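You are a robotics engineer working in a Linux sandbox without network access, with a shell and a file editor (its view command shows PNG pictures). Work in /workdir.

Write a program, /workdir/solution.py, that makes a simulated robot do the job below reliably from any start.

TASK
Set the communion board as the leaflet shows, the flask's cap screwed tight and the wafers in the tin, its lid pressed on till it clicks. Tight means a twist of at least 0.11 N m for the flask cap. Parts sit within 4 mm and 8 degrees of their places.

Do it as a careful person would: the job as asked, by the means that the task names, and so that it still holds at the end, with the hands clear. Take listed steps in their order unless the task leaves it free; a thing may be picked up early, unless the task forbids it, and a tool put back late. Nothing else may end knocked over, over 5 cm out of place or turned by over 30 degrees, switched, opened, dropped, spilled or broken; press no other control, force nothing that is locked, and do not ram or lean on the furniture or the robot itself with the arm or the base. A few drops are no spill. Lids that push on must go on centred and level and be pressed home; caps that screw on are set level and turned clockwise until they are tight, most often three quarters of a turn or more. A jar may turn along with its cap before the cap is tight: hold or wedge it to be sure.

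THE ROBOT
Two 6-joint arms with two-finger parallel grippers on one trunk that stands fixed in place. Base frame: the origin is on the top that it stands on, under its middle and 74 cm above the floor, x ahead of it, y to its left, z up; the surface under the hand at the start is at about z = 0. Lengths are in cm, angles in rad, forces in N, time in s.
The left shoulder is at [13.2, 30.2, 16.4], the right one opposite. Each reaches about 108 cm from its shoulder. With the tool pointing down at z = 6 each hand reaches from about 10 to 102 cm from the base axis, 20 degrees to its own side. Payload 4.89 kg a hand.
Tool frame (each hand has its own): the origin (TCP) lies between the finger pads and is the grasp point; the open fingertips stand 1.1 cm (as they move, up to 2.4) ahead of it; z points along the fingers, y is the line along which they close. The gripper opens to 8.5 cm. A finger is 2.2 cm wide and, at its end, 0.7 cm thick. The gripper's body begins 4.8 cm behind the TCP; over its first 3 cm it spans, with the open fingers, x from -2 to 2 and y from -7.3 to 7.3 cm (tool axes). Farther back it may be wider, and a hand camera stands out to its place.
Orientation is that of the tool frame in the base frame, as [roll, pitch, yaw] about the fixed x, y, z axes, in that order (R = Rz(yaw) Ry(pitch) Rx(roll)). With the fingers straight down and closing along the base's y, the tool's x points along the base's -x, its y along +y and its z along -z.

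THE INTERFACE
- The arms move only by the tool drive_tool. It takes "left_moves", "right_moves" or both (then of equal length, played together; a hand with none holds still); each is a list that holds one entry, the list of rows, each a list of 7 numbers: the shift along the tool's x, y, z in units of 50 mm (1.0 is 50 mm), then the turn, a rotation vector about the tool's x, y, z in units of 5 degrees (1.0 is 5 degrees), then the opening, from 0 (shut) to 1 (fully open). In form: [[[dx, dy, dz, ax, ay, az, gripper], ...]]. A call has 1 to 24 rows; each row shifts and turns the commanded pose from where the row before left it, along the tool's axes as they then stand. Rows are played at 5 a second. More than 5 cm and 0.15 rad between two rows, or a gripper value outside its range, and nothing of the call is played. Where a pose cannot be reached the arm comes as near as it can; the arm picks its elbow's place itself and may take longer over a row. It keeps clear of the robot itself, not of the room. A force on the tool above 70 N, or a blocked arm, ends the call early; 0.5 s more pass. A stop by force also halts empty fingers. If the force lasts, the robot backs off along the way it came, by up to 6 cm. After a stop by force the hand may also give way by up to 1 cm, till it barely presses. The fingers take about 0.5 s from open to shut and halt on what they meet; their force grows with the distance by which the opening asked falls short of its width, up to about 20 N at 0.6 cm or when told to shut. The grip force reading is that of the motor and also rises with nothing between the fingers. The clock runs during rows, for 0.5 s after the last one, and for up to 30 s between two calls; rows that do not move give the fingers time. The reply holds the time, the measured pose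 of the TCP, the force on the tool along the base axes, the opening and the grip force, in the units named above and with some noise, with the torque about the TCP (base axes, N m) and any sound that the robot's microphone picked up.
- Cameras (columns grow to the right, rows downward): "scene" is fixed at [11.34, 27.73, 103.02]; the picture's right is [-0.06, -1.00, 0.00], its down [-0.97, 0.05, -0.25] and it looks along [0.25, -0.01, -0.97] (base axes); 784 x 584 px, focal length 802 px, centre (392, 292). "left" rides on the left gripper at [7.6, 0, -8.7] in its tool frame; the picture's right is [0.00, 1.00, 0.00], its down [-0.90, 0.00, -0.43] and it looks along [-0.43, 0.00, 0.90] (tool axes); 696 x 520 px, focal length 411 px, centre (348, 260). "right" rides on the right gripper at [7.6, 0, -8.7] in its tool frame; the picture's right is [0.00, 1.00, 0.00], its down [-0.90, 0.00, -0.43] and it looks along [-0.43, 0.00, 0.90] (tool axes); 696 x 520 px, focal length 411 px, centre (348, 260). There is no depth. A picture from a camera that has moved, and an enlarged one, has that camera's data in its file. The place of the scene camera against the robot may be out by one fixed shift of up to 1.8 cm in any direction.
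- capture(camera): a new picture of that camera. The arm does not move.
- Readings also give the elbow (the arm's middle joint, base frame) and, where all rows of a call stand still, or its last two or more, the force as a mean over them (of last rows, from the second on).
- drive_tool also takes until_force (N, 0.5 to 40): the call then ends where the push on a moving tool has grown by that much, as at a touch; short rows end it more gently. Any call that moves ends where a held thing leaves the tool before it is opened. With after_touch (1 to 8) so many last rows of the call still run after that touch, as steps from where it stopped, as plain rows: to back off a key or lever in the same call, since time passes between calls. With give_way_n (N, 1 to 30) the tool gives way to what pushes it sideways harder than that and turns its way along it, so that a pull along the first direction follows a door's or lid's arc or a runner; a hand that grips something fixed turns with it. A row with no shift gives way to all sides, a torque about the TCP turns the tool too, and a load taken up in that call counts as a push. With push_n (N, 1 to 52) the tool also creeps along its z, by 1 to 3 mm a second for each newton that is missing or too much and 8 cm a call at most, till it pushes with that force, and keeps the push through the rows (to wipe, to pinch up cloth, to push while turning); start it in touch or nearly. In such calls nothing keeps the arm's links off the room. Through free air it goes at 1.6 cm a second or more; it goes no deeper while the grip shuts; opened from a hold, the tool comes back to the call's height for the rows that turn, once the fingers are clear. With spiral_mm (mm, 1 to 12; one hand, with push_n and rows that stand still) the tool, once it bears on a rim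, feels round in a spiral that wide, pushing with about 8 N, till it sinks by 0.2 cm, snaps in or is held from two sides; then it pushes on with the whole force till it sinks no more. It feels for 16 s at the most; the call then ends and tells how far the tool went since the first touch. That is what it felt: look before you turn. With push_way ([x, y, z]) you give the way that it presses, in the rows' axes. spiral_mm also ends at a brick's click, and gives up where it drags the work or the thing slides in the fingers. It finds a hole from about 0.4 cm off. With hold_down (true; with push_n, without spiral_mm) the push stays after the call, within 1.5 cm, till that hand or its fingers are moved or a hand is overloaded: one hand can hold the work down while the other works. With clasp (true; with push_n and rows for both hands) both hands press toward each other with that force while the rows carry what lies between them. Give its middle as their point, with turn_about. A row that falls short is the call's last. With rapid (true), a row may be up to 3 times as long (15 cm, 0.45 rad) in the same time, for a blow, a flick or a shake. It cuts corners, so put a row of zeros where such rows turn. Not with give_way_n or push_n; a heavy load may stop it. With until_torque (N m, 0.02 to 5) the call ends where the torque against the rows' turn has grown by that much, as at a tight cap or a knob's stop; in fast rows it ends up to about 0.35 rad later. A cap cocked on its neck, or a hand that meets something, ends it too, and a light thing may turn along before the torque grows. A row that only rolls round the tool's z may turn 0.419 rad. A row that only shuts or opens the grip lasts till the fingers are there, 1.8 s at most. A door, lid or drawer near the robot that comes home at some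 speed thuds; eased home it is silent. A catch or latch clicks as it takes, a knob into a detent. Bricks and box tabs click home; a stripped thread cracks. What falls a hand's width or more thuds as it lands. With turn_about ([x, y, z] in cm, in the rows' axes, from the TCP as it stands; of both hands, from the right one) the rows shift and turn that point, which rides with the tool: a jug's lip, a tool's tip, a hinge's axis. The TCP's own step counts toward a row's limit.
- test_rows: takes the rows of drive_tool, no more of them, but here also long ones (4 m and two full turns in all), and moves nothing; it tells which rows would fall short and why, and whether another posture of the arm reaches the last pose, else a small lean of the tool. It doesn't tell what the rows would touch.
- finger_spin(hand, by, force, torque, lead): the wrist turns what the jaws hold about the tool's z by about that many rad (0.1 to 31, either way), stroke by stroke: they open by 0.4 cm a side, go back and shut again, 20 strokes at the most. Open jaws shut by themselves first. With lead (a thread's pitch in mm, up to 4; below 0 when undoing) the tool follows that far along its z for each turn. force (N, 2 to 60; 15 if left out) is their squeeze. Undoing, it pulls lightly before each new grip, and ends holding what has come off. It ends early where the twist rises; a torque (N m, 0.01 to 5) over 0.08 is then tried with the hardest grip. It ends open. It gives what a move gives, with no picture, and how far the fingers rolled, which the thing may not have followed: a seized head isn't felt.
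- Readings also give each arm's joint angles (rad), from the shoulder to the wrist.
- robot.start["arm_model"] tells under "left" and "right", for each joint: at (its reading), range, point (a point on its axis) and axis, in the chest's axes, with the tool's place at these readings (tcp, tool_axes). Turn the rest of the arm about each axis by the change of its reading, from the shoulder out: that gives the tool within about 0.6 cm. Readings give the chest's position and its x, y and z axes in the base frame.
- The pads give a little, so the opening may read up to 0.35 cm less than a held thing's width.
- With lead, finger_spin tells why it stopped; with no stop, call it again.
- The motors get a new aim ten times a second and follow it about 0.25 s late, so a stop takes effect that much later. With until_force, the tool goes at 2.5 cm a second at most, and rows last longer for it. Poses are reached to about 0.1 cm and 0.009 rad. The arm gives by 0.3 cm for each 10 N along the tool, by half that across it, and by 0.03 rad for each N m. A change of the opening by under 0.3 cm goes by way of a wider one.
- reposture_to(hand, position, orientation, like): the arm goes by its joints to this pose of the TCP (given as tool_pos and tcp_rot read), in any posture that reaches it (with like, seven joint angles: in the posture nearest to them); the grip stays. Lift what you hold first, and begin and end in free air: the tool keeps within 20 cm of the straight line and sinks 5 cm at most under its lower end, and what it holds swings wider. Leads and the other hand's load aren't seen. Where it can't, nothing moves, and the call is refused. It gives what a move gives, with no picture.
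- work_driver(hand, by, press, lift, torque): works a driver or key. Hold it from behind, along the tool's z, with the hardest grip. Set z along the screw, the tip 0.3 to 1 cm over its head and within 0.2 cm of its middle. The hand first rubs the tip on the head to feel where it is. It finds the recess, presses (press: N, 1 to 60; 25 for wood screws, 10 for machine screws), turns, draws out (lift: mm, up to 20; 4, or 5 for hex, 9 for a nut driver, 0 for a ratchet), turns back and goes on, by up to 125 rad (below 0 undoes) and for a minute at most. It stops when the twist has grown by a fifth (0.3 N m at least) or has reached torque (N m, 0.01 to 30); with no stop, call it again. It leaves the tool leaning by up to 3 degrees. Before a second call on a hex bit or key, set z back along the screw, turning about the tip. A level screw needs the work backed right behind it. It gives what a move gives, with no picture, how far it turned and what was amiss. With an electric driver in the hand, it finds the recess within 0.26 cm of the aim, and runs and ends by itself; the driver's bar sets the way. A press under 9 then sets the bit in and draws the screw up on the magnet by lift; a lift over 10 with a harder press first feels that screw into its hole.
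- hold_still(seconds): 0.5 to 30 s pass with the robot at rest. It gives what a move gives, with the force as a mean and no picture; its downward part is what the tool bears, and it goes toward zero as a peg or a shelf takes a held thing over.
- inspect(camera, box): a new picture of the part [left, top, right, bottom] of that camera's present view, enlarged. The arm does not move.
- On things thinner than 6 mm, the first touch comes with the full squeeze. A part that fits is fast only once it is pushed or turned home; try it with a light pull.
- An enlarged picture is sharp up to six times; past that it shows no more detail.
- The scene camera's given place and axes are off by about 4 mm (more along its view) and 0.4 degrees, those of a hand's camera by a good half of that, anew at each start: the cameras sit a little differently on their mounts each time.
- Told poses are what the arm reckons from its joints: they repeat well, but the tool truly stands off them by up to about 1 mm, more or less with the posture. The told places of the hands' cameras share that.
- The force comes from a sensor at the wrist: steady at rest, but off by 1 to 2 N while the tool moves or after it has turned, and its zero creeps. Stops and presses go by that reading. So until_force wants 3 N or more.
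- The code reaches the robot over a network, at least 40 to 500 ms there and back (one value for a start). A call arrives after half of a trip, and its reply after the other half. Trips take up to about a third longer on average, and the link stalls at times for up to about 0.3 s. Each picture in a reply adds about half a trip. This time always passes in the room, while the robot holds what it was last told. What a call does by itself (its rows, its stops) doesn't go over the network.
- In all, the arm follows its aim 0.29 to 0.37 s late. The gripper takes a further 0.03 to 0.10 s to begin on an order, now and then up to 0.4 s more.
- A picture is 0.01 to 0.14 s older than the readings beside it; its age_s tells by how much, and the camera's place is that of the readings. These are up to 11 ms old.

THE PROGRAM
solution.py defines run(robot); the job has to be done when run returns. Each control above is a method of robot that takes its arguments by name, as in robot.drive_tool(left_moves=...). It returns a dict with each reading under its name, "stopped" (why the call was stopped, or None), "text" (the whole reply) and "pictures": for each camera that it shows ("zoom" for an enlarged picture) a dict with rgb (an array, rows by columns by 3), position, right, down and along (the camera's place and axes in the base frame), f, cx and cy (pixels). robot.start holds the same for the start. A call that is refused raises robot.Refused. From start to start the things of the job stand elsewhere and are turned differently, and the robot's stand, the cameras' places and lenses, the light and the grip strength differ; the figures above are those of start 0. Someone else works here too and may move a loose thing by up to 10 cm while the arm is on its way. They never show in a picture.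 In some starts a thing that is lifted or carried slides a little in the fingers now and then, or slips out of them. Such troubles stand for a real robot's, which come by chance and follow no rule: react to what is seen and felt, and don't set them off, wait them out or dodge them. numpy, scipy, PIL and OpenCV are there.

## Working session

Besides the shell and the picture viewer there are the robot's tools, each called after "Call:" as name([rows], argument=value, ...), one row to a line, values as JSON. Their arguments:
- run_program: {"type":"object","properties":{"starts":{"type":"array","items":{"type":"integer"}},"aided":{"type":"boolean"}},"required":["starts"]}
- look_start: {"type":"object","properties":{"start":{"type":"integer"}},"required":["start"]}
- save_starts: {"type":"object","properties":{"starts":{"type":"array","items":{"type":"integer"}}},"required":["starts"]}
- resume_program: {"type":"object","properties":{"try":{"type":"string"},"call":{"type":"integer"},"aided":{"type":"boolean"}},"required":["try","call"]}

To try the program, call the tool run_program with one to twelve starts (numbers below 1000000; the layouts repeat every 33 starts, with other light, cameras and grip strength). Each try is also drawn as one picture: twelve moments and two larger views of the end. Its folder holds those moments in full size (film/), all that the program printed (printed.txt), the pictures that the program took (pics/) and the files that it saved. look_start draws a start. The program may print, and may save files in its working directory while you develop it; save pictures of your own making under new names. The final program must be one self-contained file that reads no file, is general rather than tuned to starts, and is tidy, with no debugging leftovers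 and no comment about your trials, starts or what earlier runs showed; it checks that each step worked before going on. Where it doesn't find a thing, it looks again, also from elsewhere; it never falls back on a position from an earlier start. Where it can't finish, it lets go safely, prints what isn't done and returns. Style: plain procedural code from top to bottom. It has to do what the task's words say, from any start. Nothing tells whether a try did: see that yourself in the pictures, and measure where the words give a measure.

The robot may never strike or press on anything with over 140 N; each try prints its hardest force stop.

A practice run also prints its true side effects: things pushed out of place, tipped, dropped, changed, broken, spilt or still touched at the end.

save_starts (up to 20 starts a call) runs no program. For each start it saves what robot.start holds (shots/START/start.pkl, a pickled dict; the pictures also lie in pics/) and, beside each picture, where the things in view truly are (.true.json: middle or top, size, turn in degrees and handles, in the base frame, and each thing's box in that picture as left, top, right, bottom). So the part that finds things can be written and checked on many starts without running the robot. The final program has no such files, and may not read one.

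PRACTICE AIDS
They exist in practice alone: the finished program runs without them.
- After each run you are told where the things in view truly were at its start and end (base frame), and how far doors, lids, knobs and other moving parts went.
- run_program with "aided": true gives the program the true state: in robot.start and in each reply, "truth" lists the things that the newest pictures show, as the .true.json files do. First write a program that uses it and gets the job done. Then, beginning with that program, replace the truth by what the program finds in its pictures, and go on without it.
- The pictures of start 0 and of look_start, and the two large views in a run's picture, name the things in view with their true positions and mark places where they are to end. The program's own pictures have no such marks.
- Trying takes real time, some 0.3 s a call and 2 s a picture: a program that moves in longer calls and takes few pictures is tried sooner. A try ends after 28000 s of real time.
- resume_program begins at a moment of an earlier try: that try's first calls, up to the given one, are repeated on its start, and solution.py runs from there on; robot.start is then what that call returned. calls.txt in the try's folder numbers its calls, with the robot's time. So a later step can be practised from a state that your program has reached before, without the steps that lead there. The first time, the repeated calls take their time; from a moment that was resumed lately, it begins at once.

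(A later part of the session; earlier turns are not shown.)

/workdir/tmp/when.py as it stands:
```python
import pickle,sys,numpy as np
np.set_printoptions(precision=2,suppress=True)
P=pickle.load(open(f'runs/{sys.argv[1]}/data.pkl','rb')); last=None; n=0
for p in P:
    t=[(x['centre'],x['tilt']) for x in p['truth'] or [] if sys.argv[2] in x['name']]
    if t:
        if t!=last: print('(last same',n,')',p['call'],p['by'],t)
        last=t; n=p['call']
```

```bash
cd /workdir && cat src/7_job.py
```

```text
# ---------------------------------------------------------------- picking up and setting down

def seat_goal(cell, step):
    """A part's place on the board.  Covers are put on with the hand upright."""
    kind, _, _, rim = step
    pose = seated_part(cell, step, None)["pose"]
    return {"step": step, "poses": turns_of(kind, pose), "costs": 0.0, "rim": rim, "lift": rim - pose[2] + HOVER,
            "ledge": 0.0 if kind in COVERS else rim, "tilts": (-0.1, 0.1) if kind in COVERS else (-0.6, 1.1)}


def table_goal(cell, kind, near, tilt=0.0):
    """Free places on the table, not far off, where the right hand has room to take a part again by its top end."""
    spots = ground_grid(*WORK_AREA, 2.0, 0).reshape(-1, 3)
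    balls = np.column_stack([spots + 2.5 * UP, np.full(len(spots), radius_of(kind))])[:, None]
    room = np.minimum(thing_gaps(cell["things"], balls).min(0), clutter_gap(cell, balls - [0, 0, 2.5, 0]) - 1)
    left, right, way = (np.linalg.norm(spots[:, :2] - point[:2], axis=1) for point in (*cell["base"].values(), near))
    free = (room > 1.5) & (left > 22) & (right > 35) & (right < EASY_REACH)
    costs = np.where(free, 0.06 * way + 0.6 * (5 - room), np.inf)
    poses, prices = [], []
    while len(poses) < 6 and np.isfinite(costs.min()):
        spot = spots[costs.argmin()]
        poses.append([resting(kind, *spot, yaw, tilt) for yaw in np.arange(0, 2 * np.pi, np.pi / 8)])
        prices += [costs.min()] * len(poses[-1])
        costs[np.linalg.norm(spots - spot, axis=1) < 7] = np.inf
    if not poses:
        raise Setback("there is no free place on the table")
    poses = np.concatenate(poses)
    beyond = carried(poses, np.array([[0, 0, height_of(kind) + 7, 4]])) + [0, 0, 4, 0]
    room = np.minimum(thing_gaps(cell["things"], beyond).min(0), clutter_gap(cell, beyond))
    return {"step": None, "poses": poses, "costs": prices + 0.8 * (5 - room), "lift": 1.2, "ledge": 0.0,
            "tilts": (-0.8, 1.6)}


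def close_on(cell, hand, kind, grasp, room):
    """Feel down round a part and grip it.  If that fails, the hand opens and goes back up."""
    width, trouble = GRIP[kind][0], f"the fingers met something on the way down to the {kind}"
    if not move(cell, hand, grasp, step=0.5, until_force=6):
        move_exactly(cell, hand, grasp)
        set_gap(cell, hand, GENTLE_GAP.get(kind, 0))
        if is_holding(cell, hand) and abs(finger_gap(cell, hand) - width) < 0.35:
            return
        set_gap(cell, hand, width + room)
        trouble = f"the fingers did not close on the {kind}"
    move(cell, hand, raised(grasp, 4.0))
    raise Setback(trouble)


def pick_up(cell, thing, plan):
    """Take a last look at a part, grip it and lift it.  A second try at the same spot will prefer another grip."""
    hand, kind, hold = plan["hand"], thing["kind"], plan["hold"]
    lift = look_lift(kind, thing["pose"], plan["pick"])
    cell["gap"][hand] = GRIP[kind][0] + GRIP_ROOM
    go_to(cell, hand, raised(plan["pick"], lift), plan["park"])
    before = thing["pose"]
    check_surroundings(cell, look(cell, hand), thing)
    change = (thing["pose"] - before) * [1, 1, 1, len(turns_of(kind, before)) <= 2, 0]
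    if np.linalg.norm(change[:2]) > 0.6:
        raise Setback(f"the {kind} has shifted")
    grasp = unwound(cell, hand, hand_for(part_at(plan["pick"], hold) + change, hold))[0]
    cell["shunned"][hand].append(grasp)
    if not robot_agrees(cell, hand, steps_to(hand_pose(cell, hand), grasp, 1.0)):
        raise Setback(f"the {hand} hand cannot get down to the {kind}")
    move(cell, hand, raised(grasp, lift - 1.5))
    cell["handled"] = True
    try:
        close_on(cell, hand, kind, grasp, GRIP_ROOM)
    except Setback:
        lose(cell, thing, upset=True)
        raise
    cell["things"], cell["views"] = others_than(cell, thing), []
    short = (grasp - hand_pose(cell, hand))[:3] @ axes_of(grasp)
    cell["load"][hand] = {"kind": kind, "hold": hold + [short[0], 0, short[2], 0, 0]}
    check_hold(cell, hand, look(cell, hand), GRIPPED)
    if move(cell, hand, raised(grasp, 1.0), step=0.5, rest=0):
        raise Setback(f"the {kind} could not be lifted")


def likeliest_hold(view, here, load, prices):
    """How well a held part can be made to match the picture, and its pose in the hand at that.

    Only edges count: from so close, polished metal takes on the colour of what is under it.
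    """
    kind, contact, guesses = load["kind"], np.array([0, 0, -GRIP[load["kind"]][1], 0, 0]), []
    slides = 0.05 * np.array(list(product(range(-14, 15), range(-3, 4), range(-32, 4))))
    for swing in 0.06 * np.arange(-12, 13):
        costs = abs(slides) @ prices[:3] + abs(swing) * prices[3]
        shifts, costs = slides[costs < 0.18] @ axes_of(here * [1, 1, 1, 1, 0]).T, costs[costs < 0.18]
        if len(shifts):
            pivot = hand_for(load["hold"], contact) + [0, 0, 0, 0, swing]
            scores = likeness([view], kind, part_at(here, part_at(pivot, contact)), shifts, any_colour=True)[0] - costs
            guesses.append((scores.max(), *pivot[:3] + shifts[scores.argmax()] @ axes_of(here), *pivot[3:]))
    score, *pivot = max(guesses)
    return score, part_at(np.array(pivot), contact)


def check_hold(cell, hand, view, prices):
    """Measure how the part sits in the fingers."""
    load, here = cell["load"][hand], hand_pose(cell, hand)
    score, hold = likeliest_hold(view, here, load, prices)
    if score < 0.7 * max(load.setdefault("score", score), KIT[load["kind"]]["match"]):
        other_score, other = likeliest_hold(view, here, load, UPSET)
        score, hold = (other_score, other) if other_score > score + 0.05 else (score, hold)
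    if score < 0.2:
        raise Setback(f"the {load['kind']} does not sit properly in the fingers")
    load["hold"] = hold


def carry_to(cell, hand, goal):
    """Take the held part to above the best of its goal's poses that there is a way to.  Returns that pose's index."""
    kind, hold = cell["load"][hand]["kind"], cell["load"][hand]["hold"]
    poses, costs, gap, lift = landing_station(cell, hand, kind, landing_poses(kind, hold, goal), goal)
    for _ in range(8):
        if not (choice := choose(cell, hand, [(poses, costs, gap, lift)])):
            break
        above = raised(poses[choice[2][0]], goal["lift"])
        if route := find_route(cell, hand, above):
            travel(cell, hand, above, route)
            return choice[2][0]
        costs[abs(wrap(poses[:, 3] - above[3])) < 0.7] = np.inf
    raise Setback(f"there is no way to set the {kind} down")


def line_up(cell, hand, goal):
    """Bring the held part just above its goal, by what the camera shows of both.  Returns the hand's landing pose."""
    load, index = cell["load"][hand], carry_to(cell, hand, goal)
    kind, board_checked = load["kind"], False
    for _ in range(6):
        view = look(cell, hand)
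        check_hold(cell, hand, view, CARRIED)
        if goal["step"]:
            held = {"kind": kind, "pose": part_at(hand_pose(cell, hand), load["hold"])}
            pose, matches, _ = recognise(cell, view, cell["board"], [held])
            if matches:
                set_board(cell, pose)
            elif not board_checked:
                relocate_board(cell)
                index, board_checked = carry_to(cell, hand, seat_goal(cell, goal["step"])), True
                continue
            goal = seat_goal(cell, goal["step"])
        landing = unwound(cell, hand, landing_poses(kind, load["hold"], goal)[index])[0]
        error = raised(landing, goal["lift"]) - hand_pose(cell, hand)
        if np.linalg.norm(error[:3]) < 0.3 and abs(error[4]) < 0.05:
            move_exactly(cell, hand, raised(landing, goal["lift"] - 0.6))
            return landing
        move_exactly(cell, hand, raised(landing, goal["lift"]))
    raise Setback(f"the {kind} could not be lined up")


def lower(cell, hand, goal):
    """Ease the held part down into its place.  If it bears on the rim instead, see how it sits and feel it in."""
    load = cell["load"][hand]
    enough = 0.25 if load["kind"] in COVERS else 1.0
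    for tried in range(4):
        landing = line_up(cell, hand, goal)
        touched = move(cell, hand, raised(landing, -0.2), step=0.15, until_force=4)
        if touched and goal["step"] and 0.3 < depth_in(cell, hand, goal) < enough:
            touched = move(cell, hand, raised(landing, -0.2), step=0.15, until_force=6)
        if tried and touched and depth_in(cell, hand, goal) < enough and is_holding(cell, hand):
            down = -UP @ hand_frame(cell, hand)[1] @ TOOL_TO_HAND
            play(cell, hand, rest=8, push_n=5, spiral_mm=3, push_way=down.tolist())
        if not is_holding(cell, hand):
            raise Setback(f"the {load['kind']} slipped out of the fingers")
        if not touched or not goal["step"] or depth_in(cell, hand, goal) > enough:
            return
        rise = np.clip(depth_in(cell, hand, goal), -1, 1) * UP
        load["hold"] = load["hold"] + [*rise @ hand_frame(cell, hand)[1], 0, 0]
        move_exactly(cell, hand, raised(landing, goal["lift"] + 0.5))
        check_hold(cell, hand, look(cell, hand), BUMPED)
    raise Setback(f"the {load['kind']} did not go into place")


def depth_in(cell, hand, goal):
    """How far the held part's foot has gone down past the rim."""
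    return goal["rim"] - part_at(hand_pose(cell, hand), cell["load"][hand]["hold"])[2]


def draw_back(cell, hand, thing):
    """Raise the fingers till they are clear of a part's top."""
    here = hand_pose(cell, hand)
    goal = raised(here, max(look_lift(thing["kind"], thing["pose"], here), 0))
    if move(cell, hand, goal, step=1.5, rest=2):
        move(cell, hand, goal, step=1.5, rest=2)


def let_go(cell, hand):
    """Open the fingers and draw them up.  Returns the part as a loose thing."""
    load = cell["load"].pop(hand)
    thing = {"kind": load["kind"], "pose": part_at(hand_pose(cell, hand), load["hold"])}
    cell["things"].append(thing)
    set_gap(cell, hand, GRIP[thing["kind"]][0] + RELEASE_ROOM)
    draw_back(cell, hand, thing)
    return thing


def set_aside(cell, hand, goal):
    lower(cell, hand, goal)
    thing = let_go(cell, hand)
    thing["pose"][[2, 4]] = goal["poses"][0, [2, 4]]
    thing["set aside at"] = goal["poses"][0, 4]


# ---------------------------------------------------------------- the cap and the lid

def roll_room(cell, hand, cap):
    """How far the hand can turn, clockwise and the other way, both here and down on the cap."""
    here, gap, room = hand_pose(cell, hand), GRIP["cap"][0] + RELEASE_ROOM, []
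    things = [thing for thing in cell["things"] if thing["kind"] not in ("flask", "cap")]
    drop = hand_for(cap["pose"], hold_for("cap", 0.0, []))[2] - here[2]
    for way in (-1, 1):
        poses = here + np.outer(np.arange(0, 6, 0.1), [0, 0, 0, way, 0])
        clear = thing_gaps(things, moving_balls(cell, hand, raised(poses, drop), gap)).min(0) > 0.5
        for up in (0, drop):
            apart = self_clearance(cell, hand, raised(poses, up), gap, hand_pose(cell, OTHER[hand]))
            clear &= apart > min(SELF_MARGIN, apart[0] - 0.05)
        room.append(max(0.1 * np.cumprod(clear).sum() - 0.25, 0))
    if sum(room) < 0.5:
        cell["shunned"][hand].append(here)
        raise Setback("there is no room to turn the cap")
    return room


def roll_rows(angle, step):
    """Rows that turn the hand clockwise about its own axis."""
    count = int(abs(angle) / step) + 1
    return [[0, 0, 0, 0, 0, np.degrees(angle / count) / 5]] * count


def run_down(cell, hand, cap, least):
    """Turn the cap clockwise, stroke by stroke, till it sinks no more.  A light push keeps the flask still."""
    width, seat, turned = GRIP["cap"][0], seat_pose(cell, cap["step"]), 0.0
    while turned < least + 2.5:
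        set_gap(cell, hand, width + RELEASE_ROOM)
        play(cell, hand, roll_rows(-roll_room(cell, hand, cap)[1], 0.4))
        grip = hand_for(cap["pose"], hold_for("cap", 0.0, []))
        grip[3] = hand_pose(cell, hand)[3]
        close_on(cell, hand, "cap", grip, RELEASE_ROOM)
        stroke = roll_room(cell, hand, cap)[0] / (2 * np.pi)
        play(cell, hand, rest=3, push_n=7)
        height = hand_pose(cell, hand)[2]
        play(cell, hand, roll_rows(2 * np.pi * stroke, 0.25), push_n=7)
        sank = height - hand_pose(cell, hand)[2]
        turned += max(stroke, 0.1)
        cap["pose"][2] = max(cap["pose"][2] - THREAD_PITCH * stroke, seat[2])
        if turned > least and sank < 0.5 * THREAD_PITCH * stroke:
            break
    set_gap(cell, hand, width + RELEASE_ROOM)
    draw_back(cell, hand, cap)


def touch_top(cell, hand, cover, gap):
    """Set the fingertips on the middle of a cover."""
    pose = raised(cover["pose"], height_of(cover["kind"]) + tip_ahead(gap))
    pose[3], cell["gap"][hand] = hand_pose(cell, hand)[3], gap
    move(cell, hand, raised(pose, 1.2), step=0.5)
    move_exactly(cell, hand, raised(pose, 0.8))
    if not move(cell, hand, raised(pose, -0.8), step=0.12, until_force=4):
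        raise Setback(f"the {cover['kind']} is not under the fingers")


def tighten(cell, hand, cap):
    """Wedge the flask down in its recess by pressing on the cap, and turn.  Returns whether the cap bore the twist."""
    clockwise, back = roll_room(cell, hand, cap)
    play(cell, hand, roll_rows(-np.clip(1.2 - clockwise, 0, back), 0.4))
    touch_top(cell, hand, cap, 1.0)
    play(cell, hand, rest=6, push_n=45)
    stopped = play(cell, hand, roll_rows(min(0.95, clockwise + back), 0.04), push_n=45, until_torque=TIGHT)
    play(cell, hand, [[0, 0, -0.1, 0, 0, 0]] * 5)
    draw_back(cell, hand, cap)
    return "torque" in (stopped or "")


def screw_tight(cell, hand, cap):
    for least in (2.5, 0.5, 0.5):
        run_down(cell, hand, cap, least)
        if tighten(cell, hand, cap):
            return
    raise Setback("the cap does not come tight")


def press_home(cell, hand, lid):
    """Press the lid with the fingertips and listen for its click."""
    for force in (25, 45):
        touch_top(cell, hand, lid, 2.5)
        play(cell, hand, rest=6, push_n=force)
        play(cell, hand, [[0, 0, -0.1, 0, 0, 0]] * 5)
        draw_back(cell, hand, lid)
        if "snap" in cell["heard"] or "click" in cell["heard"]:
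            return
    raise Setback("the lid did not click")


def fasten(cell, cover):
    """Screw or press a cover that has been set on, with the hand upright over it."""
    kind, hand = cover["kind"], cover["set by"]
    poses = hand_for(turns_of(kind, cover["pose"]), hold_for(kind, 0.0, []))
    lift, cell["gap"][hand] = look_lift(kind, cover["pose"], poses), GRIP[kind][0] + RELEASE_ROOM
    if np.linalg.norm(hand_pose(cell, hand)[:3] - raised(poses[0], lift)[:3]) > 1:
        go_to_best(cell, hand, poses, lift=lift)
        if not is_seated(cell, look(cell, hand), cover):
            raise Setback(f"the {kind} does not sit in its place")
    (screw_tight if kind == "cap" else press_home)(cell, hand, cover)
    cover["fast"] = True


# ---------------------------------------------------------------- the job

def recast(thing, kind):
    """Take a cross that stands upright as its other kind.  Returns whether the thing was one."""
    fits = {thing["kind"], kind} == {"cross", "flat cross"} and abs(thing["pose"][4]) < 0.1
    if fits:
        thing.update(kind=kind, pose=thing["pose"] * [1, 1, 1, 1, 0] + [0, 0, 0, np.pi / 2, 0])
    return fits


def plan_aside(cell, thing, tilt=0.0, limit=np.inf):
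    """A trip to a free place on the table, unless the part has just been set down like that.

    As a last resort the cross is gripped by the ends of its bar.
    """
    if thing.get("set aside at") == tilt:
        return None
    plan = plan_trip(cell, thing, table_goal(cell, thing["kind"], thing["pose"], tilt), limit)
    if plan is None and limit == np.inf and recast(thing, "flat cross"):
        return plan_aside(cell, thing)
    return plan


def plan_step(cell, step):
    """The next trip toward a step: straight to the board, else by way of the table, else to make room."""
    kind, best, limit = step[0], None, np.inf
    parts = loose_parts(cell, kind)
    for thing in loose_parts(cell):
        recast(thing, "cross")
    for thing in parts:
        if thing["kind"] == kind and (plan := plan_trip(cell, thing, seat_goal(cell, step), limit)):
            best, limit = (thing, plan), plan["cost"]
    for thing in parts:
        if limit > DETOUR + 1 and (plan := plan_aside(cell, thing, limit=limit - DETOUR)):
            best, limit = (thing, plan), plan["cost"] + DETOUR
    if best:
        return best
    for thing in parts:
        if abs(thing["pose"][4]) > 0.5 and (plan := plan_aside(cell, thing, LYING[thing["kind"]])):
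            return thing, plan
    places = np.array([parts[0]["pose"][:2], seat_pose(cell, step)[:2], cell["base"]["left"][:2]])
    neighbours = [(np.linalg.norm(places - thing["pose"][:2], axis=1).min() - 1.5 * height_of(thing["kind"]), thing)
                  for thing in loose_parts(cell)]
    for apart, thing in sorted(neighbours, key=lambda entry: entry[0]):
        if apart < 9 and (plan := plan_aside(cell, thing)):
            return thing, plan
    lose(cell, parts[0])
    raise Setback(f"no hand can get at the {kind}")


def make_trip(cell, step):
    """Carry one part: the step's own to its place, where it is then seen to sit, or any out of the way."""
    chart_clutter(cell)
    thing, plan = plan_step(cell, step)
    hand = plan["hand"]
    if hand not in cell["mount"]:
        calibrate(cell, hand)
        return
    pick_up(cell, thing, plan)
    if not plan["goal"]["step"]:
        set_aside(cell, hand, plan["goal"])
        return
    cell["heard"] = ""
    lower(cell, hand, seat_goal(cell, step))
    thing = let_go(cell, hand)
    thing.update(seated_part(cell, step, hand))
    if not is_seated(cell, look(cell, hand), thing):
        raise Setback(f"the {step[0]} did not show in place")


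def find_lost(cell):
    if "last place" in cell:
        with suppress(Setback):
            search(cell, missing_kinds(cell))


def gather(cell):
    """While the left arm is still free to swing, it brings over the parts that the right one can hardly reach."""
    find_lost(cell)
    if "left" not in cell["mount"]:
        calibrate(cell, "left")
    for thing in loose_parts(cell):
        far = np.linalg.norm(thing["pose"][:2] - cell["base"]["right"][:2]) > EASY_REACH + 4
        if far and (plan := plan_aside(cell, thing)):
            pick_up(cell, thing, plan)
            set_aside(cell, plan["hand"], plan["goal"])


def do_step(cell, step):
    find_lost(cell)
    while not part_of(cell, step):
        make_trip(cell, step) if loose_parts(cell, step[0]) else search(cell, [step[0]])
    if not part_of(cell, step)["fast"]:
        cell["handled"] = True
        fasten(cell, part_of(cell, step))
    cell["handled"] = False


def recover(cell):
    """After a setback, stand whatever is still held on the table, and find out what has been dropped or upset."""
    for hand, load in list(cell["load"].items()):
        for _ in range(3):
            if hand in cell["load"] and is_holding(cell, hand):
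                with suppress(Setback):
                    set_aside(cell, hand, table_goal(cell, load["kind"], hand_pose(cell, hand)))
        if hand in cell["load"] and is_holding(cell, hand):
            with suppress(Setback):
                move(cell, hand, hand_pose(cell, hand) * [1, 1, 0, 1, 1], step=0.3, until_force=4)
        if hand in cell["load"]:
            lose(cell, let_go(cell, hand), upset=True)
    if cell.pop("handled", False):
        check_board(cell)


def attempt(cell, action, *arguments):
    """Carry an action out, or tidy up after its setback.  Returns whether it worked."""
    try:
        action(cell, *arguments)
        return True
    except Setback as setback:
        print(f"Setback: {setback}.")
        with suppress(Setback):
            recover(cell)
        return False


def withdraw(cell):
    hand = cell["worker"]
    for _, place in parking_places(cell, hand):
        with suppress(Setback):
            return travel(cell, hand, place)


def run(robot):
    start = robot.start
    cell = {"robot": robot, "reading": start, "heard": "", "worker": "right", "load": {}, "mount": {}, "tints": {},
            "things": [], "views": [], "seen": set(), "fallen": set(), "doubted": set(),
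            "gap": dict.fromkeys(SIDE, WIDE_OPEN), "shunned": {hand: [] for hand in SIDE},
            "base": {hand: np.add(start["arm_model"][hand]["point"][0], start["chest position"]) for hand in SIDE},
            "clutter": np.full(ground_grid(*WORK_AREA, 1.0, 0).shape[:2], CLUTTER_TOP)}
    cell["first heading"] = heading_of(cell, "left")
    if not any(attempt(cell, survey) for _ in range(3)):
        print("Nothing is done: the board was not found.")
        return
    if missing_kinds(cell):
        attempt(cell, search, missing_kinds(cell))
    if bars_left_arm(cell):
        any(attempt(cell, gather) for _ in range(4))
    tries_left = {step[1]: TRIES for step in STEPS}
    for _ in range(3):
        while steps := [step for step in open_steps(cell) if tries_left[step[1]]]:
            if not attempt(cell, do_step, steps[0]):
                tries_left[steps[0][1]] -= 1
        undone = open_steps(cell)
        if attempt(cell, check_board) and open_steps(cell) == undone:
            break
    withdraw(cell)
    undone = ", ".join(step[0] for step in open_steps(cell))
    print(f"Not done: {undone}." if undone else "The board is set.")
```

```bash
cd /workdir && awk '/\[295 535\]/{p=1} /\[394 689\]/{p=0} p' runs/040_start1026/log.txt | cut -c1-220 | head -90; python3 tmp/when.py 040_start1026 board | head -20
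```

```text
[295 535]   see plate [ 0.07  0.05  0.   -0.  ] 0.88/1.5 
[295 535] == do_step ('cross', (-4.2, 3.0), 0.8, 2.4)
[295 535] plan 0.1s cross[45.28 18.    0.    2.82  0.  ] left cost 0.3 pick [45.28 18.    8.25  5.97  0.  ] park 0.00 
[298 541]   see cross [-0.02  0.14 -0.   -0.03] 0.76/2.2 
[298 541]   see board [0. 0. 0. 0.] 0.00/0.0 NO
[298 541]   see cup [-0.13  0.14 -0.    0.  ] 0.60/1.9 
[298 541]   see cup [-0.03  0.13 -0.    0.  ] 0.71/1.2 
[298 541]   see cup [-0.07  0.04 -0.    0.  ] 0.71/2.2 
[301 544]     l {'until_force': 6} [45.29, 18.22, 8.27] F [0.2, 0.3, 0.1] Tz -0.01 g 2.17   
[306 552]   hold G cross [ 0.05  0.1  -0.    0.    0.  ] 0.75 gap 0.61
[312 564]   hold C cross [-0.3  -0.15  0.    0.    0.  ] 0.58 gap 0.61
[312 564]   see board [ 0.08 -0.04 -0.    0.  ] 0.01/0.7 NO
[321 576]   hold C cross [ 0.  0. -0.  0.  0.] 0.58 gap 0.61
[321 576]   see board [ 0.01 -0.08  0.01  0.  ] 0.80/0.7 
[324 581]   landing [ 8.68 12.87  9.09 -2.01 -0.  ]
[325 581]     l {'until_force': 4} [8.65, 12.77, 11.48] F [2.5, 0.0, 0.6] Tz 0.0 g 0.61 touch  
[329 586]   hold B cross [-0.76 -0.05  0.01  0.    0.06] 0.60 gap 0.61
[334 591]   hold C cross [ 0.05  0.05 -0.    0.    0.  ] 0.71 gap 0.61
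[334 591]   see board [-0.19  0.18 -0.01 -0.01] 0.80/0.8 
[338 597]   hold C cross [ 0.46  0.   -0.11  0.   -0.06] 0.72 gap 0.61
[338 597]   see board [ 0.01 -0.   -0.   -0.  ] 0.82/0.7 
[342 601]   hold C cross [0.1 0.  0.1 0.  0. ] 0.66 gap 0.65
[342 601]   see board [-0.   -0.01  0.01  0.  ] 0.79/0.7 
[344 603]     l {} [8.45, 12.91, 12.81] F [0.2, -1.4, 2.3] Tz 0.01 g 0.61 the force on the tool passed its limit at 75 N (the readings are from   
[344 604] !! SETBACK a short move was stopped
[349 610]   hold C cross [0.1 0.1 0.  0.  0. ] 0.62 gap 0.61
[352 614]   landing [24.19  5.75  9.08 -0.79 -0.  ]
[353 614]     l {'until_force': 4} [24.11, 5.68, 9.69] F [1.0, -0.2, 0.7] Tz 0.0 g 0.61 touch  
[358 623]   see board [-0.02  0.04 -0.01 -0.  ] 0.84/1.6 
[358 623]   see cap [ 0.   -0.02 -0.    0.  ] 0.83/1.4 
[358 623]   see lid [ 0.11 -0.06  0.    0.  ] 0.88/1.7 
[358 623]   see plate [ 0.05  0.    0.   -0.  ] 0.88/1.5 
[358 623] == do_step ('cross', (-4.2, 3.0), 0.8, 2.4)
[358 623] plan 0.1s cross[23.94  5.92  0.   -0.78  0.  ] left cost 0.2 pick [23.94  5.92  8.25 -0.78  0.  ] park 0.00 
[361 627]   see cross [ 0.17 -0.26 -0.   -0.01] 0.72/2.2 
[361 627]   see board [-0.    0.   -0.01 -0.  ] 0.52/0.1 
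[361 627]   see cup [-0.02  0.08 -0.   -0.  ] 0.73/2.1 
[361 627]   see cup [ 0.13  0.02 -0.    0.  ] 0.65/1.4 
[361 627]   see cup [-0.  0.  0.  0.] 0.00/0.0 NO
[364 630]     l {'until_force': 6} [24.1, 5.62, 8.25] F [-0.1, 0.0, -0.1] Tz 0.0 g 2.2   
[369 638]   hold G cross [-0.    0.05  0.    0.    0.  ] 0.75 gap 0.61
[375 646]   hold C cross [ 0.   -0.1   0.15  0.    0.  ] 0.72 gap 0.61
[375 646]   see board [ 0.02 -0.02  0.01 -0.  ] 0.81/0.7 
[376 648]   landing [ 8.57 13.3   8.96 -2.02  0.  ]
[377 648]     l {'until_force': 4} [8.59, 13.32, 10.48] F [0.3, -0.5, -1.3] Tz -0.01 g 0.61 touch  
[381 654]   hold B cross [-0.   -0.05  0.    0.    0.  ] 0.74 gap 0.61
[386 658]   hold C cross [0. 0. 0. 0. 0.] 0.74 gap 0.61
[386 658]   see board [-0.   -0.02 -0.    0.  ] 0.81/0.7 
[389 663]   landing [ 8.61 13.26  8.9  -2.02  0.  ]
[390 663]     l {'until_force': 4} [8.61, 13.22, 10.56] F [-0.3, 0.1, -0.9] Tz 0.0 g 0.61 touch  
[391 664]     l {'push_n': 5, 'spiral_mm': 3, 'push_way': [-0.0029999955000020247, -0.0015926457495540791, 0.9999942317366216]} [8.64, 13.36, 9.1] F [-2.1, 5.6, 3.0] Tz 0.13 g 0.61   
(last same 0 ) 5 survey [([22.1, 14.9, 1.2], 0)]
(last same 96 ) 103 make_trip [([22.2, 14.8, 1.2], 0)]
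(last same 306 ) 312 line_up [([13.2, 15.6, 1.2], 0)]
(last same 321 ) 329 lower [([13.0, 15.7, 1.2], 0)]
(last same 329 ) 334 line_up [([13.1, 15.7, 1.2], 0)]
(last same 338 ) 342 line_up [([13.0, 15.7, 1.2], 0)]
(last same 386 ) 394 make_trip [([13.0, 15.9, 1.2], 0)]
```

```bash
cd /workdir && ls runs/040_start1026 runs/040_start1026/film; ls runs/040_start1026/pics | grep png | awk -F_ '$1>=306 && $1<=392' | tr '\n' ' '; grep -n "^3[2-4][0-9]" runs/040_start1026/calls.txt | cut -c1-200 | head -40
```

```text
runs/040_start1026:
calls.txt
data.pkl
fails.pkl
fault.txt
film
film.png
log.txt
pics
printed.txt
solution.py

runs/040_start1026/film:
00_0s.png
01_39s.png
02_72s.png
03_112s.png
04_150s.png
05_208s.png
06_263s.png
07_367s.png
08_458s.png
09_646s.png
10_761s.png
11_871s.png
309_left.png 317_left.png 326_left.png 330_left.png 337_left.png 340_left.png 349_left.png 355_left.png 359_left.png 365_left.png 373_left.png 378_left.png 382_left.png 386_left.png 320:320 575.9 s drive_tool
321:321 576.1 s capture
322:322 578.2 s drive_tool
323:323 579.6 s drive_tool
324:324 580.9 s drive_tool
325:325 582.1 s drive_tool
326:326 583.4 s drive_tool
327:327 584.7 s drive_tool
328:328 586.0 s drive_tool
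329:329 586.2 s capture
330:330 586.9 s test_rows
331:331 587.1 s test_rows
332:332 587.4 s test_rows
333:333 590.9 s drive_tool
334:334 591.1 s capture
335:335 594.1 s drive_tool
336:336 595.4 s drive_tool
337:337 596.6 s drive_tool
338:338 596.9 s capture
339:339 598.8 s drive_tool
340:340 600.0 s drive_tool
341:341 601.3 s drive_tool
342:342 601.5 s capture
343:343 603.3 s drive_tool
344:344 604.4 s drive_tool
345:345 604.6 s test_rows
346:346 604.9 s test_rows
347:347 605.2 s test_rows
348:348 609.9 s drive_tool
349:349 610.1 s capture
```

```bash
cd /workdir && cat src/1_head.py src/2_arm.py
```

```text
"""Set the communion board in the leaflet's order: flask, cap, tin, wafers, lid, cross, plate, cups.

Lengths are in cm and angles in rad.  A pose is [x, y, z, yaw, tilt]: the frame is turned by yaw
about the vertical and then leans by tilt about its own y axis, so that y stays level.  A part's
frame sits under its foot with z along its axis.  A hand's frame sits at the TCP with z pointing
back up the fingers and y along the line on which they close.  All that is known about the work
cell is kept in one dict, `cell`.
"""
from contextlib import suppress
from functools import lru_cache
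from itertools import product

import cv2
import numpy as np
from scipy import ndimage
from scipy.spatial.transform import Rotation

# ---------------------------------------------------------------- the robot

SIDE = {"left": 1, "right": -1}
OTHER = {"left": "right", "right": "left"}
UP = np.array([0.0, 0.0, 1.0])
TOOL_TO_HAND = np.diag([-1.0, 1.0, -1.0])
UPPER_ARM, FOREARM, WRIST_OFFSET, WRIST_LINK, TOOL_LENGTH = 42.5, 39.2, 13.4, 10.0, 24.2
WIDE_OPEN = 8.5
ROLL_LIMIT, HEADING_LIMIT = 2.95, 2.94
# The headings at which an idle arm may wait, each with what it costs in room for the other.
PARKS = {"left": [(2.88, 0.0), (2.3, 0.8), (0.2, 2.5)], "right": [(0.0, 0.0)]}
SELF_MARGIN, CRUISE, EASY_REACH = 3.0, 16, 80
WORK_AREA = (np.array([-10.0, -22.0]), np.array([72.0, 80.0]))
CLUTTER_TOP = 28
# The trunk as capsules: one end, other end, radius.
TRUNK = [((0, 0, 0), (0, 0, 12), 3.5), ((-8, 0, 16), (3, 0, 16), 1.5), ((0, 0, 17), (-16, 0, 70), 1.5),
         ((-18, 0, 72), (-10, 0, 76), 8.0)]

# Hand poses from which the camera looks the table over; then further ones, with the hand and the other arm's heading.
OVERVIEW = [(49, -7, 32, 1.57, 0), (30, -9, 32, 1.57, 0), (16, 8, 32, 1.57, 0), (28, 20, 32, 1.57, 0),
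            (30, 33, 31, 2.0, -0.15), (40, 30, 31, 3.14, 0), (48, 26, 31, 1.57, -0.15)]
LOOKOUTS = [("right", (28, 26, 31, 1.9, 0), 2.88), ("right", (30, 35, 31, 2.3, -0.15), 2.88),
            ("right", (34, 42, 28, 2.6, -0.2), 2.88), ("right", (16, 18, 31, 1.57, 0), 2.88),
            ("right", (34, 30, 24, 2.0, -0.3), 0.2), ("right", (30, 38, 24, 2.3, -0.3), 0.2),
            ("left", (36, 52, 32, 0, 0), 0), ("left", (54, 50, 32, 0, 0), 0), ("left", (36, 46, 32, -2.2, 0), 0),
            ("left", (38, 34, 32, -2.6, 0), 0), ("left", (30, 58, 32, -1.6, 0), 0),
            ("right", (22, 14, 31, 3.14, 0), 2.88), ("right", (36, -8, 32, -1.57, 0), 2.88)]

# ---------------------------------------------------------------- the kit

BOARD_TOP, RECESS_FLOOR, CHAMFER = 2.4, 0.8, 0.12
# Round recesses in the board's frame: u, v, radius at the top.  The cross has a square one: u, v, half sizes.
CUP_PLACES = [(-8.4, -4.2), (-2.8, -4.2), (2.8, -4.2), (8.4, -4.2)]
ROUND_RECESSES = [(-9.2, 3.0, 1.97), (1.6, 3.0, 1.77), (8.8, 3.0, 2.47)] + [(u, v, 1.52) for u, v in CUP_PLACES]
SQUARE_RECESS = (-4.2, 3.0, 1.36, 1.05)

# match: the score at which a thing counts as seen.  share: how much of it must show its colour, if not most.
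# cones: bottom, top, radius at each.  boxes: bottom, top, half sizes.  rings: lines on the surface, radius and height.
KIT = {
    "board": {"colour": "wood", "match": 0.5, "boxes": [(0, BOARD_TOP, 12.5, 6.75)]},
    "flask": {"colour": "red", "match": 0.3, "lying match": 0.33,
              "cones": [(0, 5.1, 1.78, 1.78), (5.1, 6.6, 1.78, 0.95), (6.6, 7.8, 0.95, 0.95)], "rings": [(0.6, 7.8)]},
    "cap": {"colour": "gold", "match": 0.58, "cones": [(0, 1.6, 1.35, 1.29)]},
    "tin": {"colour": "silver", "match": 0.45,
            "cones": [(0, 2.05, 2.27, 2.27), (2.05, 2.45, 2.55, 2.55), (2.45, 3.0, 2.3, 2.3)], "rings": [(2.0, 3.0)]},
    "wafers": {"colour": "cream", "match": 0.4, "cones": [(0, 3.3, 1.7, 1.7)]},
    "lid": {"colour": "gold", "match": 0.5, "cones": [(0, 1.8, 2.62, 2.54)]},
    "plate": {"colour": "silver", "match": 0.52,
              "cones": [(0, 2.4, 1.6, 1.6), (2.4, 3.3, 2.9, 2.9)], "rings": [(2.7, 3.3)]},
    "cross": {"colour": "gold", "match": 0.4,
              "boxes": [(0, 2.0, 1.2, 0.9), (7.2, 8.2, 2.2, 0.3), (2.0, 10.5, 0.5, 0.3)]},
    # The cross with its frame a quarter turn round, which can tilt till it lies on its face.
    "flat cross": {"colour": "gold", "match": 0.4,
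                   "boxes": [(0, 2.0, 0.9, 1.2), (7.2, 8.2, 0.3, 2.2), (2.0, 10.5, 0.3, 0.5)]},
    "cup": {"colour": "silver", "share": 0.35, "match": 0.4, "cones": [(0, 3.8, 1.2, 1.6)], "rings": [(1.5, 3.8)]},
}
# How each part is gripped: its width there, the height of the contact, and how far behind the fingertips that may lie.
GRIP = {"flask": (3.55, 4.2, 1.8), "cap": (2.69, 1.4, 1.1), "tin": (5.11, 2.3, 1.2), "wafers": (3.4, 3.1, 1.3),
        "lid": (5.23, 1.6, 1.3), "plate": (5.8, 3.1, 1.3), "cross": (0.6, 7.7, 1.9), "flat cross": (4.4, 7.7, 1.9),
        "cup": (3.17, 3.75, 1.5)}
# The opening asked for a part that would crack under the full squeeze.
GENTLE_GAP = {"wafers": 3.1}
GRIP_ROOM, RELEASE_ROOM, LONGEST_FALL, HOVER = 1.6, 0.9, 0.5, 1.0
# How unlikely it is that a held part has moved along the pads, across them or down, or has swung: as it is gripped,
# after it has been carried, after it has bumped on a rim, and when it no longer looks as it did.
GRIPPED, CARRIED, BUMPED, UPSET = (0.05, 0.3, 5, 5), (0.2, 0.6, 0.09, 1.5), (0.1, 0.6, 1, 0.4), (0.15, 1.5, 0.05, 0.15)
DETOUR, TRIES = 6.0, 7
# The leaflet's steps: the part, its place on the board, the height of its foot there and of the rim it goes past.
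STEPS = [("flask", (-9.2, 3.0), RECESS_FLOOR, BOARD_TOP), ("cap", (-9.2, 3.0), 7.4, 8.6),
         ("tin", (8.8, 3.0), RECESS_FLOOR, BOARD_TOP), ("wafers", (8.8, 3.0), 1.25, 3.8), ("lid", (8.8, 3.0), 3.3, 3.8),
         ("plate", (1.6, 3.0), RECESS_FLOOR, BOARD_TOP), ("cross", (-4.2, 3.0), RECESS_FLOOR, BOARD_TOP),
         *[("cup", place, RECESS_FLOOR, BOARD_TOP) for place in CUP_PLACES]]
COVERS = ("cap", "lid")
THREAD_LENGTH, THREAD_PITCH, TIGHT = 0.6, 0.25, 0.18
# The tilt of each part when it has fallen over.
LYING = {"flask": 1.571, "cap": 1.571, "tin": 1.45, "wafers": 1.571, "lid": 1.571, "plate": 1.075, "cross": 1.433,
         "flat cross": 1.641, "cup": 1.466}

# Each colour is a stretch in (log red/green, log blue/green), taken against the table top's, and a width.
COLOURS = {
    "table": ((-0.06, 0.09), (0.035, -0.06), 0.04),
    "silver": ((0.03, 0.16), (0.13, 0.0), 0.06),
    "cream": ((0.16, -0.08), (0.21, -0.17), 0.045),
    "wood": ((0.33, 0.02), (0.6, -0.32), 0.1),
    "red": ((0.28, 0.07), (1.3, 0.45), 0.13),
    "gold": ((0.12, -0.3), (0.5, -1.8), 0.15),
}


class Setback(Exception):
    """A step did not work out; it may be tried again."""


# ---------------------------------------------------------------- geometry

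def wrap(angle):
    return (angle + np.pi) % (2 * np.pi) - np.pi


def axes_of(pose):
    """The rotation matrix of a pose, or of each of many."""
    pose = np.asarray(pose, float)
    c, s, ct, st = np.cos(pose[..., 3]), np.sin(pose[..., 3]), np.cos(pose[..., 4]), np.sin(pose[..., 4])
    columns = [[c * ct, s * ct, -st], [-s, c, 0 * c], [c * st, s * st, ct]]
    return np.stack([np.stack(column, -1) for column in columns], -1)


def placed(pose, points):
    """Points of a frame in base coordinates, for one pose or for many."""
    pose = np.asarray(pose, float)
    return np.asarray(points, float) @ np.swapaxes(axes_of(pose), -1, -2) + pose[..., None, :3]


def raised(pose, by):
    return np.asarray(pose, float) + [0, 0, by, 0, 0]


def beads(start, end, radius, count):
    """A capsule as a row of balls [x, y, z, radius]."""
    centres = np.linspace(*np.broadcast_arrays(start, end), count, axis=-2)
    return np.concatenate([centres, np.full(centres.shape[:-1] + (1,), radius)], -1)


def ball_gap(one, two):
    """The least distance between two sets of balls."""
    one, two = np.float32(one)[..., :, None, :], np.float32(two)[..., None, :, :]
    apart = np.sqrt(sum((one[..., axis] - two[..., axis]) ** 2 for axis in range(3)))
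    return (apart - one[..., 3] - two[..., 3]).min(axis=(-1, -2))


# ---------------------------------------------------------------- model of the arms

def tip_ahead(gap):
    """How far the fingertips stand ahead of the TCP; they swing forward as they close."""
    return 2.45 - 5.715 * (1 - np.sqrt(1 - (gap / 11.43 - 0.087) ** 2))


def hand_balls(gap):
    """The gripper and its camera as balls in the hand's frame."""
    tip, half = -tip_ahead(gap), gap / 2
    links = [(0.75, half + 0.32, tip + along, 0.4) for along in (0.37, 1.3, 2.3, 3.3)]
    links += [(0.0, half + 0.32, tip + 0.37, 0.4), (0.5, half + 0.7, tip + 2.3, 0.7),
              (0.7, half + 1.3, tip + 4.0, 0.8), (0.7, half + 2.4, tip + 5.2, 0.8),
              (0.7, 4.0 + 0.3 * gap, 5.0 + 0.2 * gap, 0.9), (0.7, 5.5 + 0.1 * gap, 7.3 + 0.2 * gap, 0.9),
              (1.2, half + 1.0, tip + 4.9, 0.8), (1.2, half / 2 + 1.3, tip + 7.2, 0.8)]
    fingers = [(a * x, b * y, z, r) for x, y, z, r in links for a in (-1, 1) for b in (-1, 1)]
    body = [(0, -1.5, 6.8, 2.0), (0, 1.5, 6.8, 2.0), (0, 0, 10.8, 4.0), (0, 0, 14.0, 4.0),
            (-8.0, 0, 9.7, 2.1), (-5.0, 0, 10.6, 1.4)]
    return np.array(fingers + body)


def carried(poses, balls):
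    """Balls of a frame in base coordinates, for each pose."""
    centres = placed(poses, balls[:, :3])
    return np.concatenate([centres, np.broadcast_to(balls[:, 3:], centres.shape[:-1] + (1,))], -1)


def posture(cell, hand, poses):
    """Solve the arm, elbow up, for many poses: its main angles and its links as balls."""
    side, base = SIDE[hand], cell["base"][hand]
    axes = axes_of(poses)
    back = axes[:, :, 2]
    wrist = poses[:, :3] + TOOL_LENGTH * back
    span = np.hypot(*(wrist - base)[:, :2].T)
    heading = np.arctan2(wrist[:, 1] - base[1], wrist[:, 0] - base[0])
    heading = wrap(heading + side * np.arcsin(WRIST_OFFSET / np.maximum(span, WRIST_OFFSET)))
    ahead = np.stack([np.cos(heading), np.sin(heading), 0 * heading], -1)
    aside = side * np.cross(ahead, UP)
    link = side * np.cross(back, aside)
    bend = np.linalg.norm(link, axis=1)
    link /= np.maximum(bend, 1e-6)[:, None]
    knuckle = wrist - WRIST_LINK * link
    out, high = ((knuckle - base) * ahead).sum(1), knuckle[:, 2] - base[2]
    fold = np.arccos(np.clip((out ** 2 + high ** 2 - UPPER_ARM ** 2 - FOREARM ** 2) / (2 * UPPER_ARM * FOREARM), -1, 1))
    lift = np.arctan2(out, high) - np.arctan2(FOREARM * np.sin(fold), UPPER_ARM + FOREARM * np.cos(fold))
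    roll = np.arctan2((np.cross(link, axes[:, :, 0]) * back).sum(1), (link * axes[:, :, 0]).sum(1))
    elbow = base + UPPER_ARM * (np.sin(lift)[:, None] * ahead + np.cos(lift)[:, None] * UP)
    foot = base + 0 * ahead
    return {
        "ok": ((span > WRIST_OFFSET + 4) & (fold > 0.42) & (fold < 2.76) & (bend > 0.35)
               & (abs(roll) < ROLL_LIMIT) & (abs(heading) < HEADING_LIMIT)),
        "heading": heading, "roll": roll,
        "column": np.concatenate([beads(foot - 15 * UP, foot - 10.5 * UP, 7.2, 3),
                                  beads(foot - 7 * UP, foot + 2 * UP, 6.2, 4)], 1),
        "shoulder": beads(base + 3.8 * aside, base + 15.8 * aside, 6.0, 5),
        "upper": np.concatenate([beads(base + 13.8 * aside, elbow + 13.8 * aside, 5.0, 9),
                                 beads(elbow + 2.7 * aside, elbow + 14.7 * aside, 5.5, 3)], 1),
        "fore": beads(elbow + 0.7 * aside, knuckle - 12.7 * aside, 3.8, 9),
        "wrist": np.concatenate([beads(knuckle - 14.7 * aside, knuckle - 4 * aside, 4.0, 4),
                                 beads(knuckle - link, wrist + link, 4.0, 4),
                                 beads(wrist + 2 * back, wrist - 7 * back, 4.0, 3)], 1),
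    }


def links_of(arm, *names):
    return np.concatenate([arm[name] for name in names], 1)


def unwound(cell, hand, poses):
    """The same poses, each yaw taken on the turn that lies within the wrist's travel."""
    poses = np.array(poses, float, ndmin=2)
    arm = posture(cell, hand, poses)
    middle = arm["heading"] + arm["roll"]
    poses[:, 3] = middle + wrap(poses[:, 3] - middle)
    return poses


def self_clearance(cell, hand, poses, gap, other_pose):
    """For each pose, how far the arm keeps from the rest of the robot; negative if out of reach."""
    arm = posture(cell, hand, poses)
    gripper = carried(poses, hand_balls(gap) + [0, 0, 0, 0.4])
    other = posture(cell, OTHER[hand], other_pose[None])
    fixed = np.concatenate([links_of(other, "column", "shoulder", "upper", "fore", "wrist")[0],
                            carried(other_pose, np.array([[0, 0, 3, 6.0], [-2, 0, 10, 8.0]])),
                            *[beads(a, b, r, int(np.linalg.norm(np.subtract(a, b)) / 4) + 2) for a, b, r in TRUNK]])
    outer = np.concatenate([arm["wrist"], gripper], 1)
    room = np.minimum.reduce([ball_gap(outer, links_of(arm, "column", "shoulder", "upper")),
                              ball_gap(gripper, arm["fore"]),
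                              ball_gap(np.concatenate([outer, links_of(arm, "upper", "fore")], 1), fixed)])
    return np.where(arm["ok"], room, -9.0)


def park_pose(cell, hand, heading):
    """The hand held high above everything, the arm facing this way."""
    pose = [*cell["base"][hand][:2], 0, heading, 0]
    return np.array([*placed(pose, [[33, -SIDE[hand] * WRIST_OFFSET, 64]])[0], heading, 0])


# ---------------------------------------------------------------- driving the arms

def hand_frame(cell, hand):
    reading = cell["reading"]
    axes = Rotation.from_euler("xyz", reading[hand + "_tcp_rot"]).as_matrix() @ TOOL_TO_HAND
    return np.array(reading[hand + "_tool_pos"], float), axes


def hand_pose(cell, hand):
    position, axes = hand_frame(cell, hand)
    yaw, tilt = np.arctan2(-axes[0, 1], axes[1, 1]), np.arctan2(-axes[2, 0], axes[2, 2])
    joints = cell["reading"][hand + "_joint angles"]
    middle = SIDE[hand] * (joints[-1] - joints[0])
    return np.array([*position, middle + wrap(yaw - middle), tilt])


def heading_of(cell, hand):
    return -SIDE[hand] * cell["reading"][hand + "_joint angles"][0]


def finger_gap(cell, hand):
    return cell["reading"][hand + "_finger_gap"]


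def is_holding(cell, hand):
    """Whether something keeps the fingers from closing as far as they were told to."""
    return finger_gap(cell, hand) > max(cell["gap"][hand] + 0.13, 0.3)


def steps_to(start, goal, step=4.0, turn=0.135):
    """Evenly spaced poses from start (left out) to goal."""
    change = np.asarray(goal, float) - start
    count = int(np.ceil(max(np.linalg.norm(change[:3]) / step, np.linalg.norm(change[3:]) / turn, 1)))
    return list(np.linspace(start, goal, count + 1)[1:])


def rows_through(cell, hand, poses):
    """Rows that take the hand from where it is measured to be through these poses."""
    position, axes = hand_frame(cell, hand)
    axes, rows = axes @ TOOL_TO_HAND, []
    for pose in poses:
        goal = axes_of(pose) @ TOOL_TO_HAND
        shift, turn = axes.T @ (pose[:3] - position), Rotation.from_matrix(axes.T @ goal).as_rotvec(degrees=True)
        count = 1 if rows else int(np.linalg.norm(turn) / 8.5) + 1
        rows += [np.append(shift, turn) / 5 / count] * count
        position, axes = pose[:3], goal
    return rows


def moves_for(cell, hand, rows):
    opening = min(1.0, cell["gap"][hand] / WIDE_OPEN)
    return {hand + "_moves": [[[float(value) for value in (*row, opening)] for row in rows]]}


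def play(cell, hand, rows=(), rest=0, **options):
    """Play rows and then some that stand still.  Returns why the motion was stopped, or None."""
    rows = list(rows) + [[0] * 6] * rest
    for first in range(0, len(rows), 24):
        try:
            reply = cell["robot"].drive_tool(**moves_for(cell, hand, rows[first:first + 24]), **options)
        except cell["robot"].Refused as refusal:
            raise Setback(f"a move was refused ({refusal})") from None
        cell["reading"] = reply
        cell["heard"] += str(reply.get("heard") or "")
        if reply["stopped"]:
            return reply["stopped"]
        if "out of reach" in reply["text"]:
            raise Setback(f"the {hand} arm fell short of a pose")
    return None


def move(cell, hand, goal, step=4.0, rest=1, **options):
    """Go straight to a pose."""
    return play(cell, hand, rows_through(cell, hand, steps_to(hand_pose(cell, hand), goal, step)), rest, **options)


def move_exactly(cell, hand, goal):
    """Go straight to a pose nearby and take out what the joints' slack leaves over."""
    for _ in range(3):
        position, axes = hand_frame(cell, hand)
        if np.linalg.norm(position - goal[:3]) < 0.035 and np.abs(axes - axes_of(goal)).max() < 0.004:
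            return
        if move(cell, hand, goal, step=2.0):
            raise Setback("a short move was stopped")


def set_gap(cell, hand, gap):
    cell["gap"][hand] = min(gap, WIDE_OPEN)
    play(cell, hand, rest=3)


def robot_agrees(cell, hand, poses):
    """Ask the robot whether it can go through these poses."""
    picks = np.unique(np.linspace(len(poses) - 1, 0, 22).round().astype(int))
    rows = rows_through(cell, hand, [poses[index] for index in picks])
    try:
        return "fall short" not in cell["robot"].test_rows(**moves_for(cell, hand, rows))["text"]
    except cell["robot"].Refused:
        return False
```

```bash
cd /workdir && cat tmp/mont.py | head -20; cd runs/040_start1026/pics; ls | grep png | awk -F_ '$1>=306 && $1<=350'; cd /workdir; python3 tmp/mont.py tmp/a.png 2 1 0 runs/040_start1026/pics/317_left.png runs/040_start1026/pics/326_left.png runs/040_start1026/pics/337_left.png runs/040_start1026/pics/340_left.png; cat runs/040_start1026/printed.txt | tail -20
```

```text
import sys
from PIL import Image,ImageDraw
# mont.py out cols scale rot files...
out,cols,sc,rot=sys.argv[1],int(sys.argv[2]),float(sys.argv[3]),int(sys.argv[4]); fs=sys.argv[5:]
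ims=[Image.open(f).convert('RGB').rotate(rot) for f in fs]
w,h=int(696*sc),int(520*sc)
W=Image.new('RGB',(w*cols,h*((len(ims)+cols-1)//cols)))
for i,(im,f) in enumerate(zip(ims,fs)):
    k=min(w/im.width,h/im.height); im=im.resize((int(im.width*k),int(im.height*k)),Image.LANCZOS); ImageDraw.Draw(im).text((2,2),f.split('/')[-1][:-4],fill=(255,255,0))
    W.paste(im,(w*(i%cols),h*(i//cols)))
W.save(out)
309_left.png
317_left.png
326_left.png
330_left.png
337_left.png
340_left.png
349_left.png
Setback: a short move was stopped.
The board is set.
```

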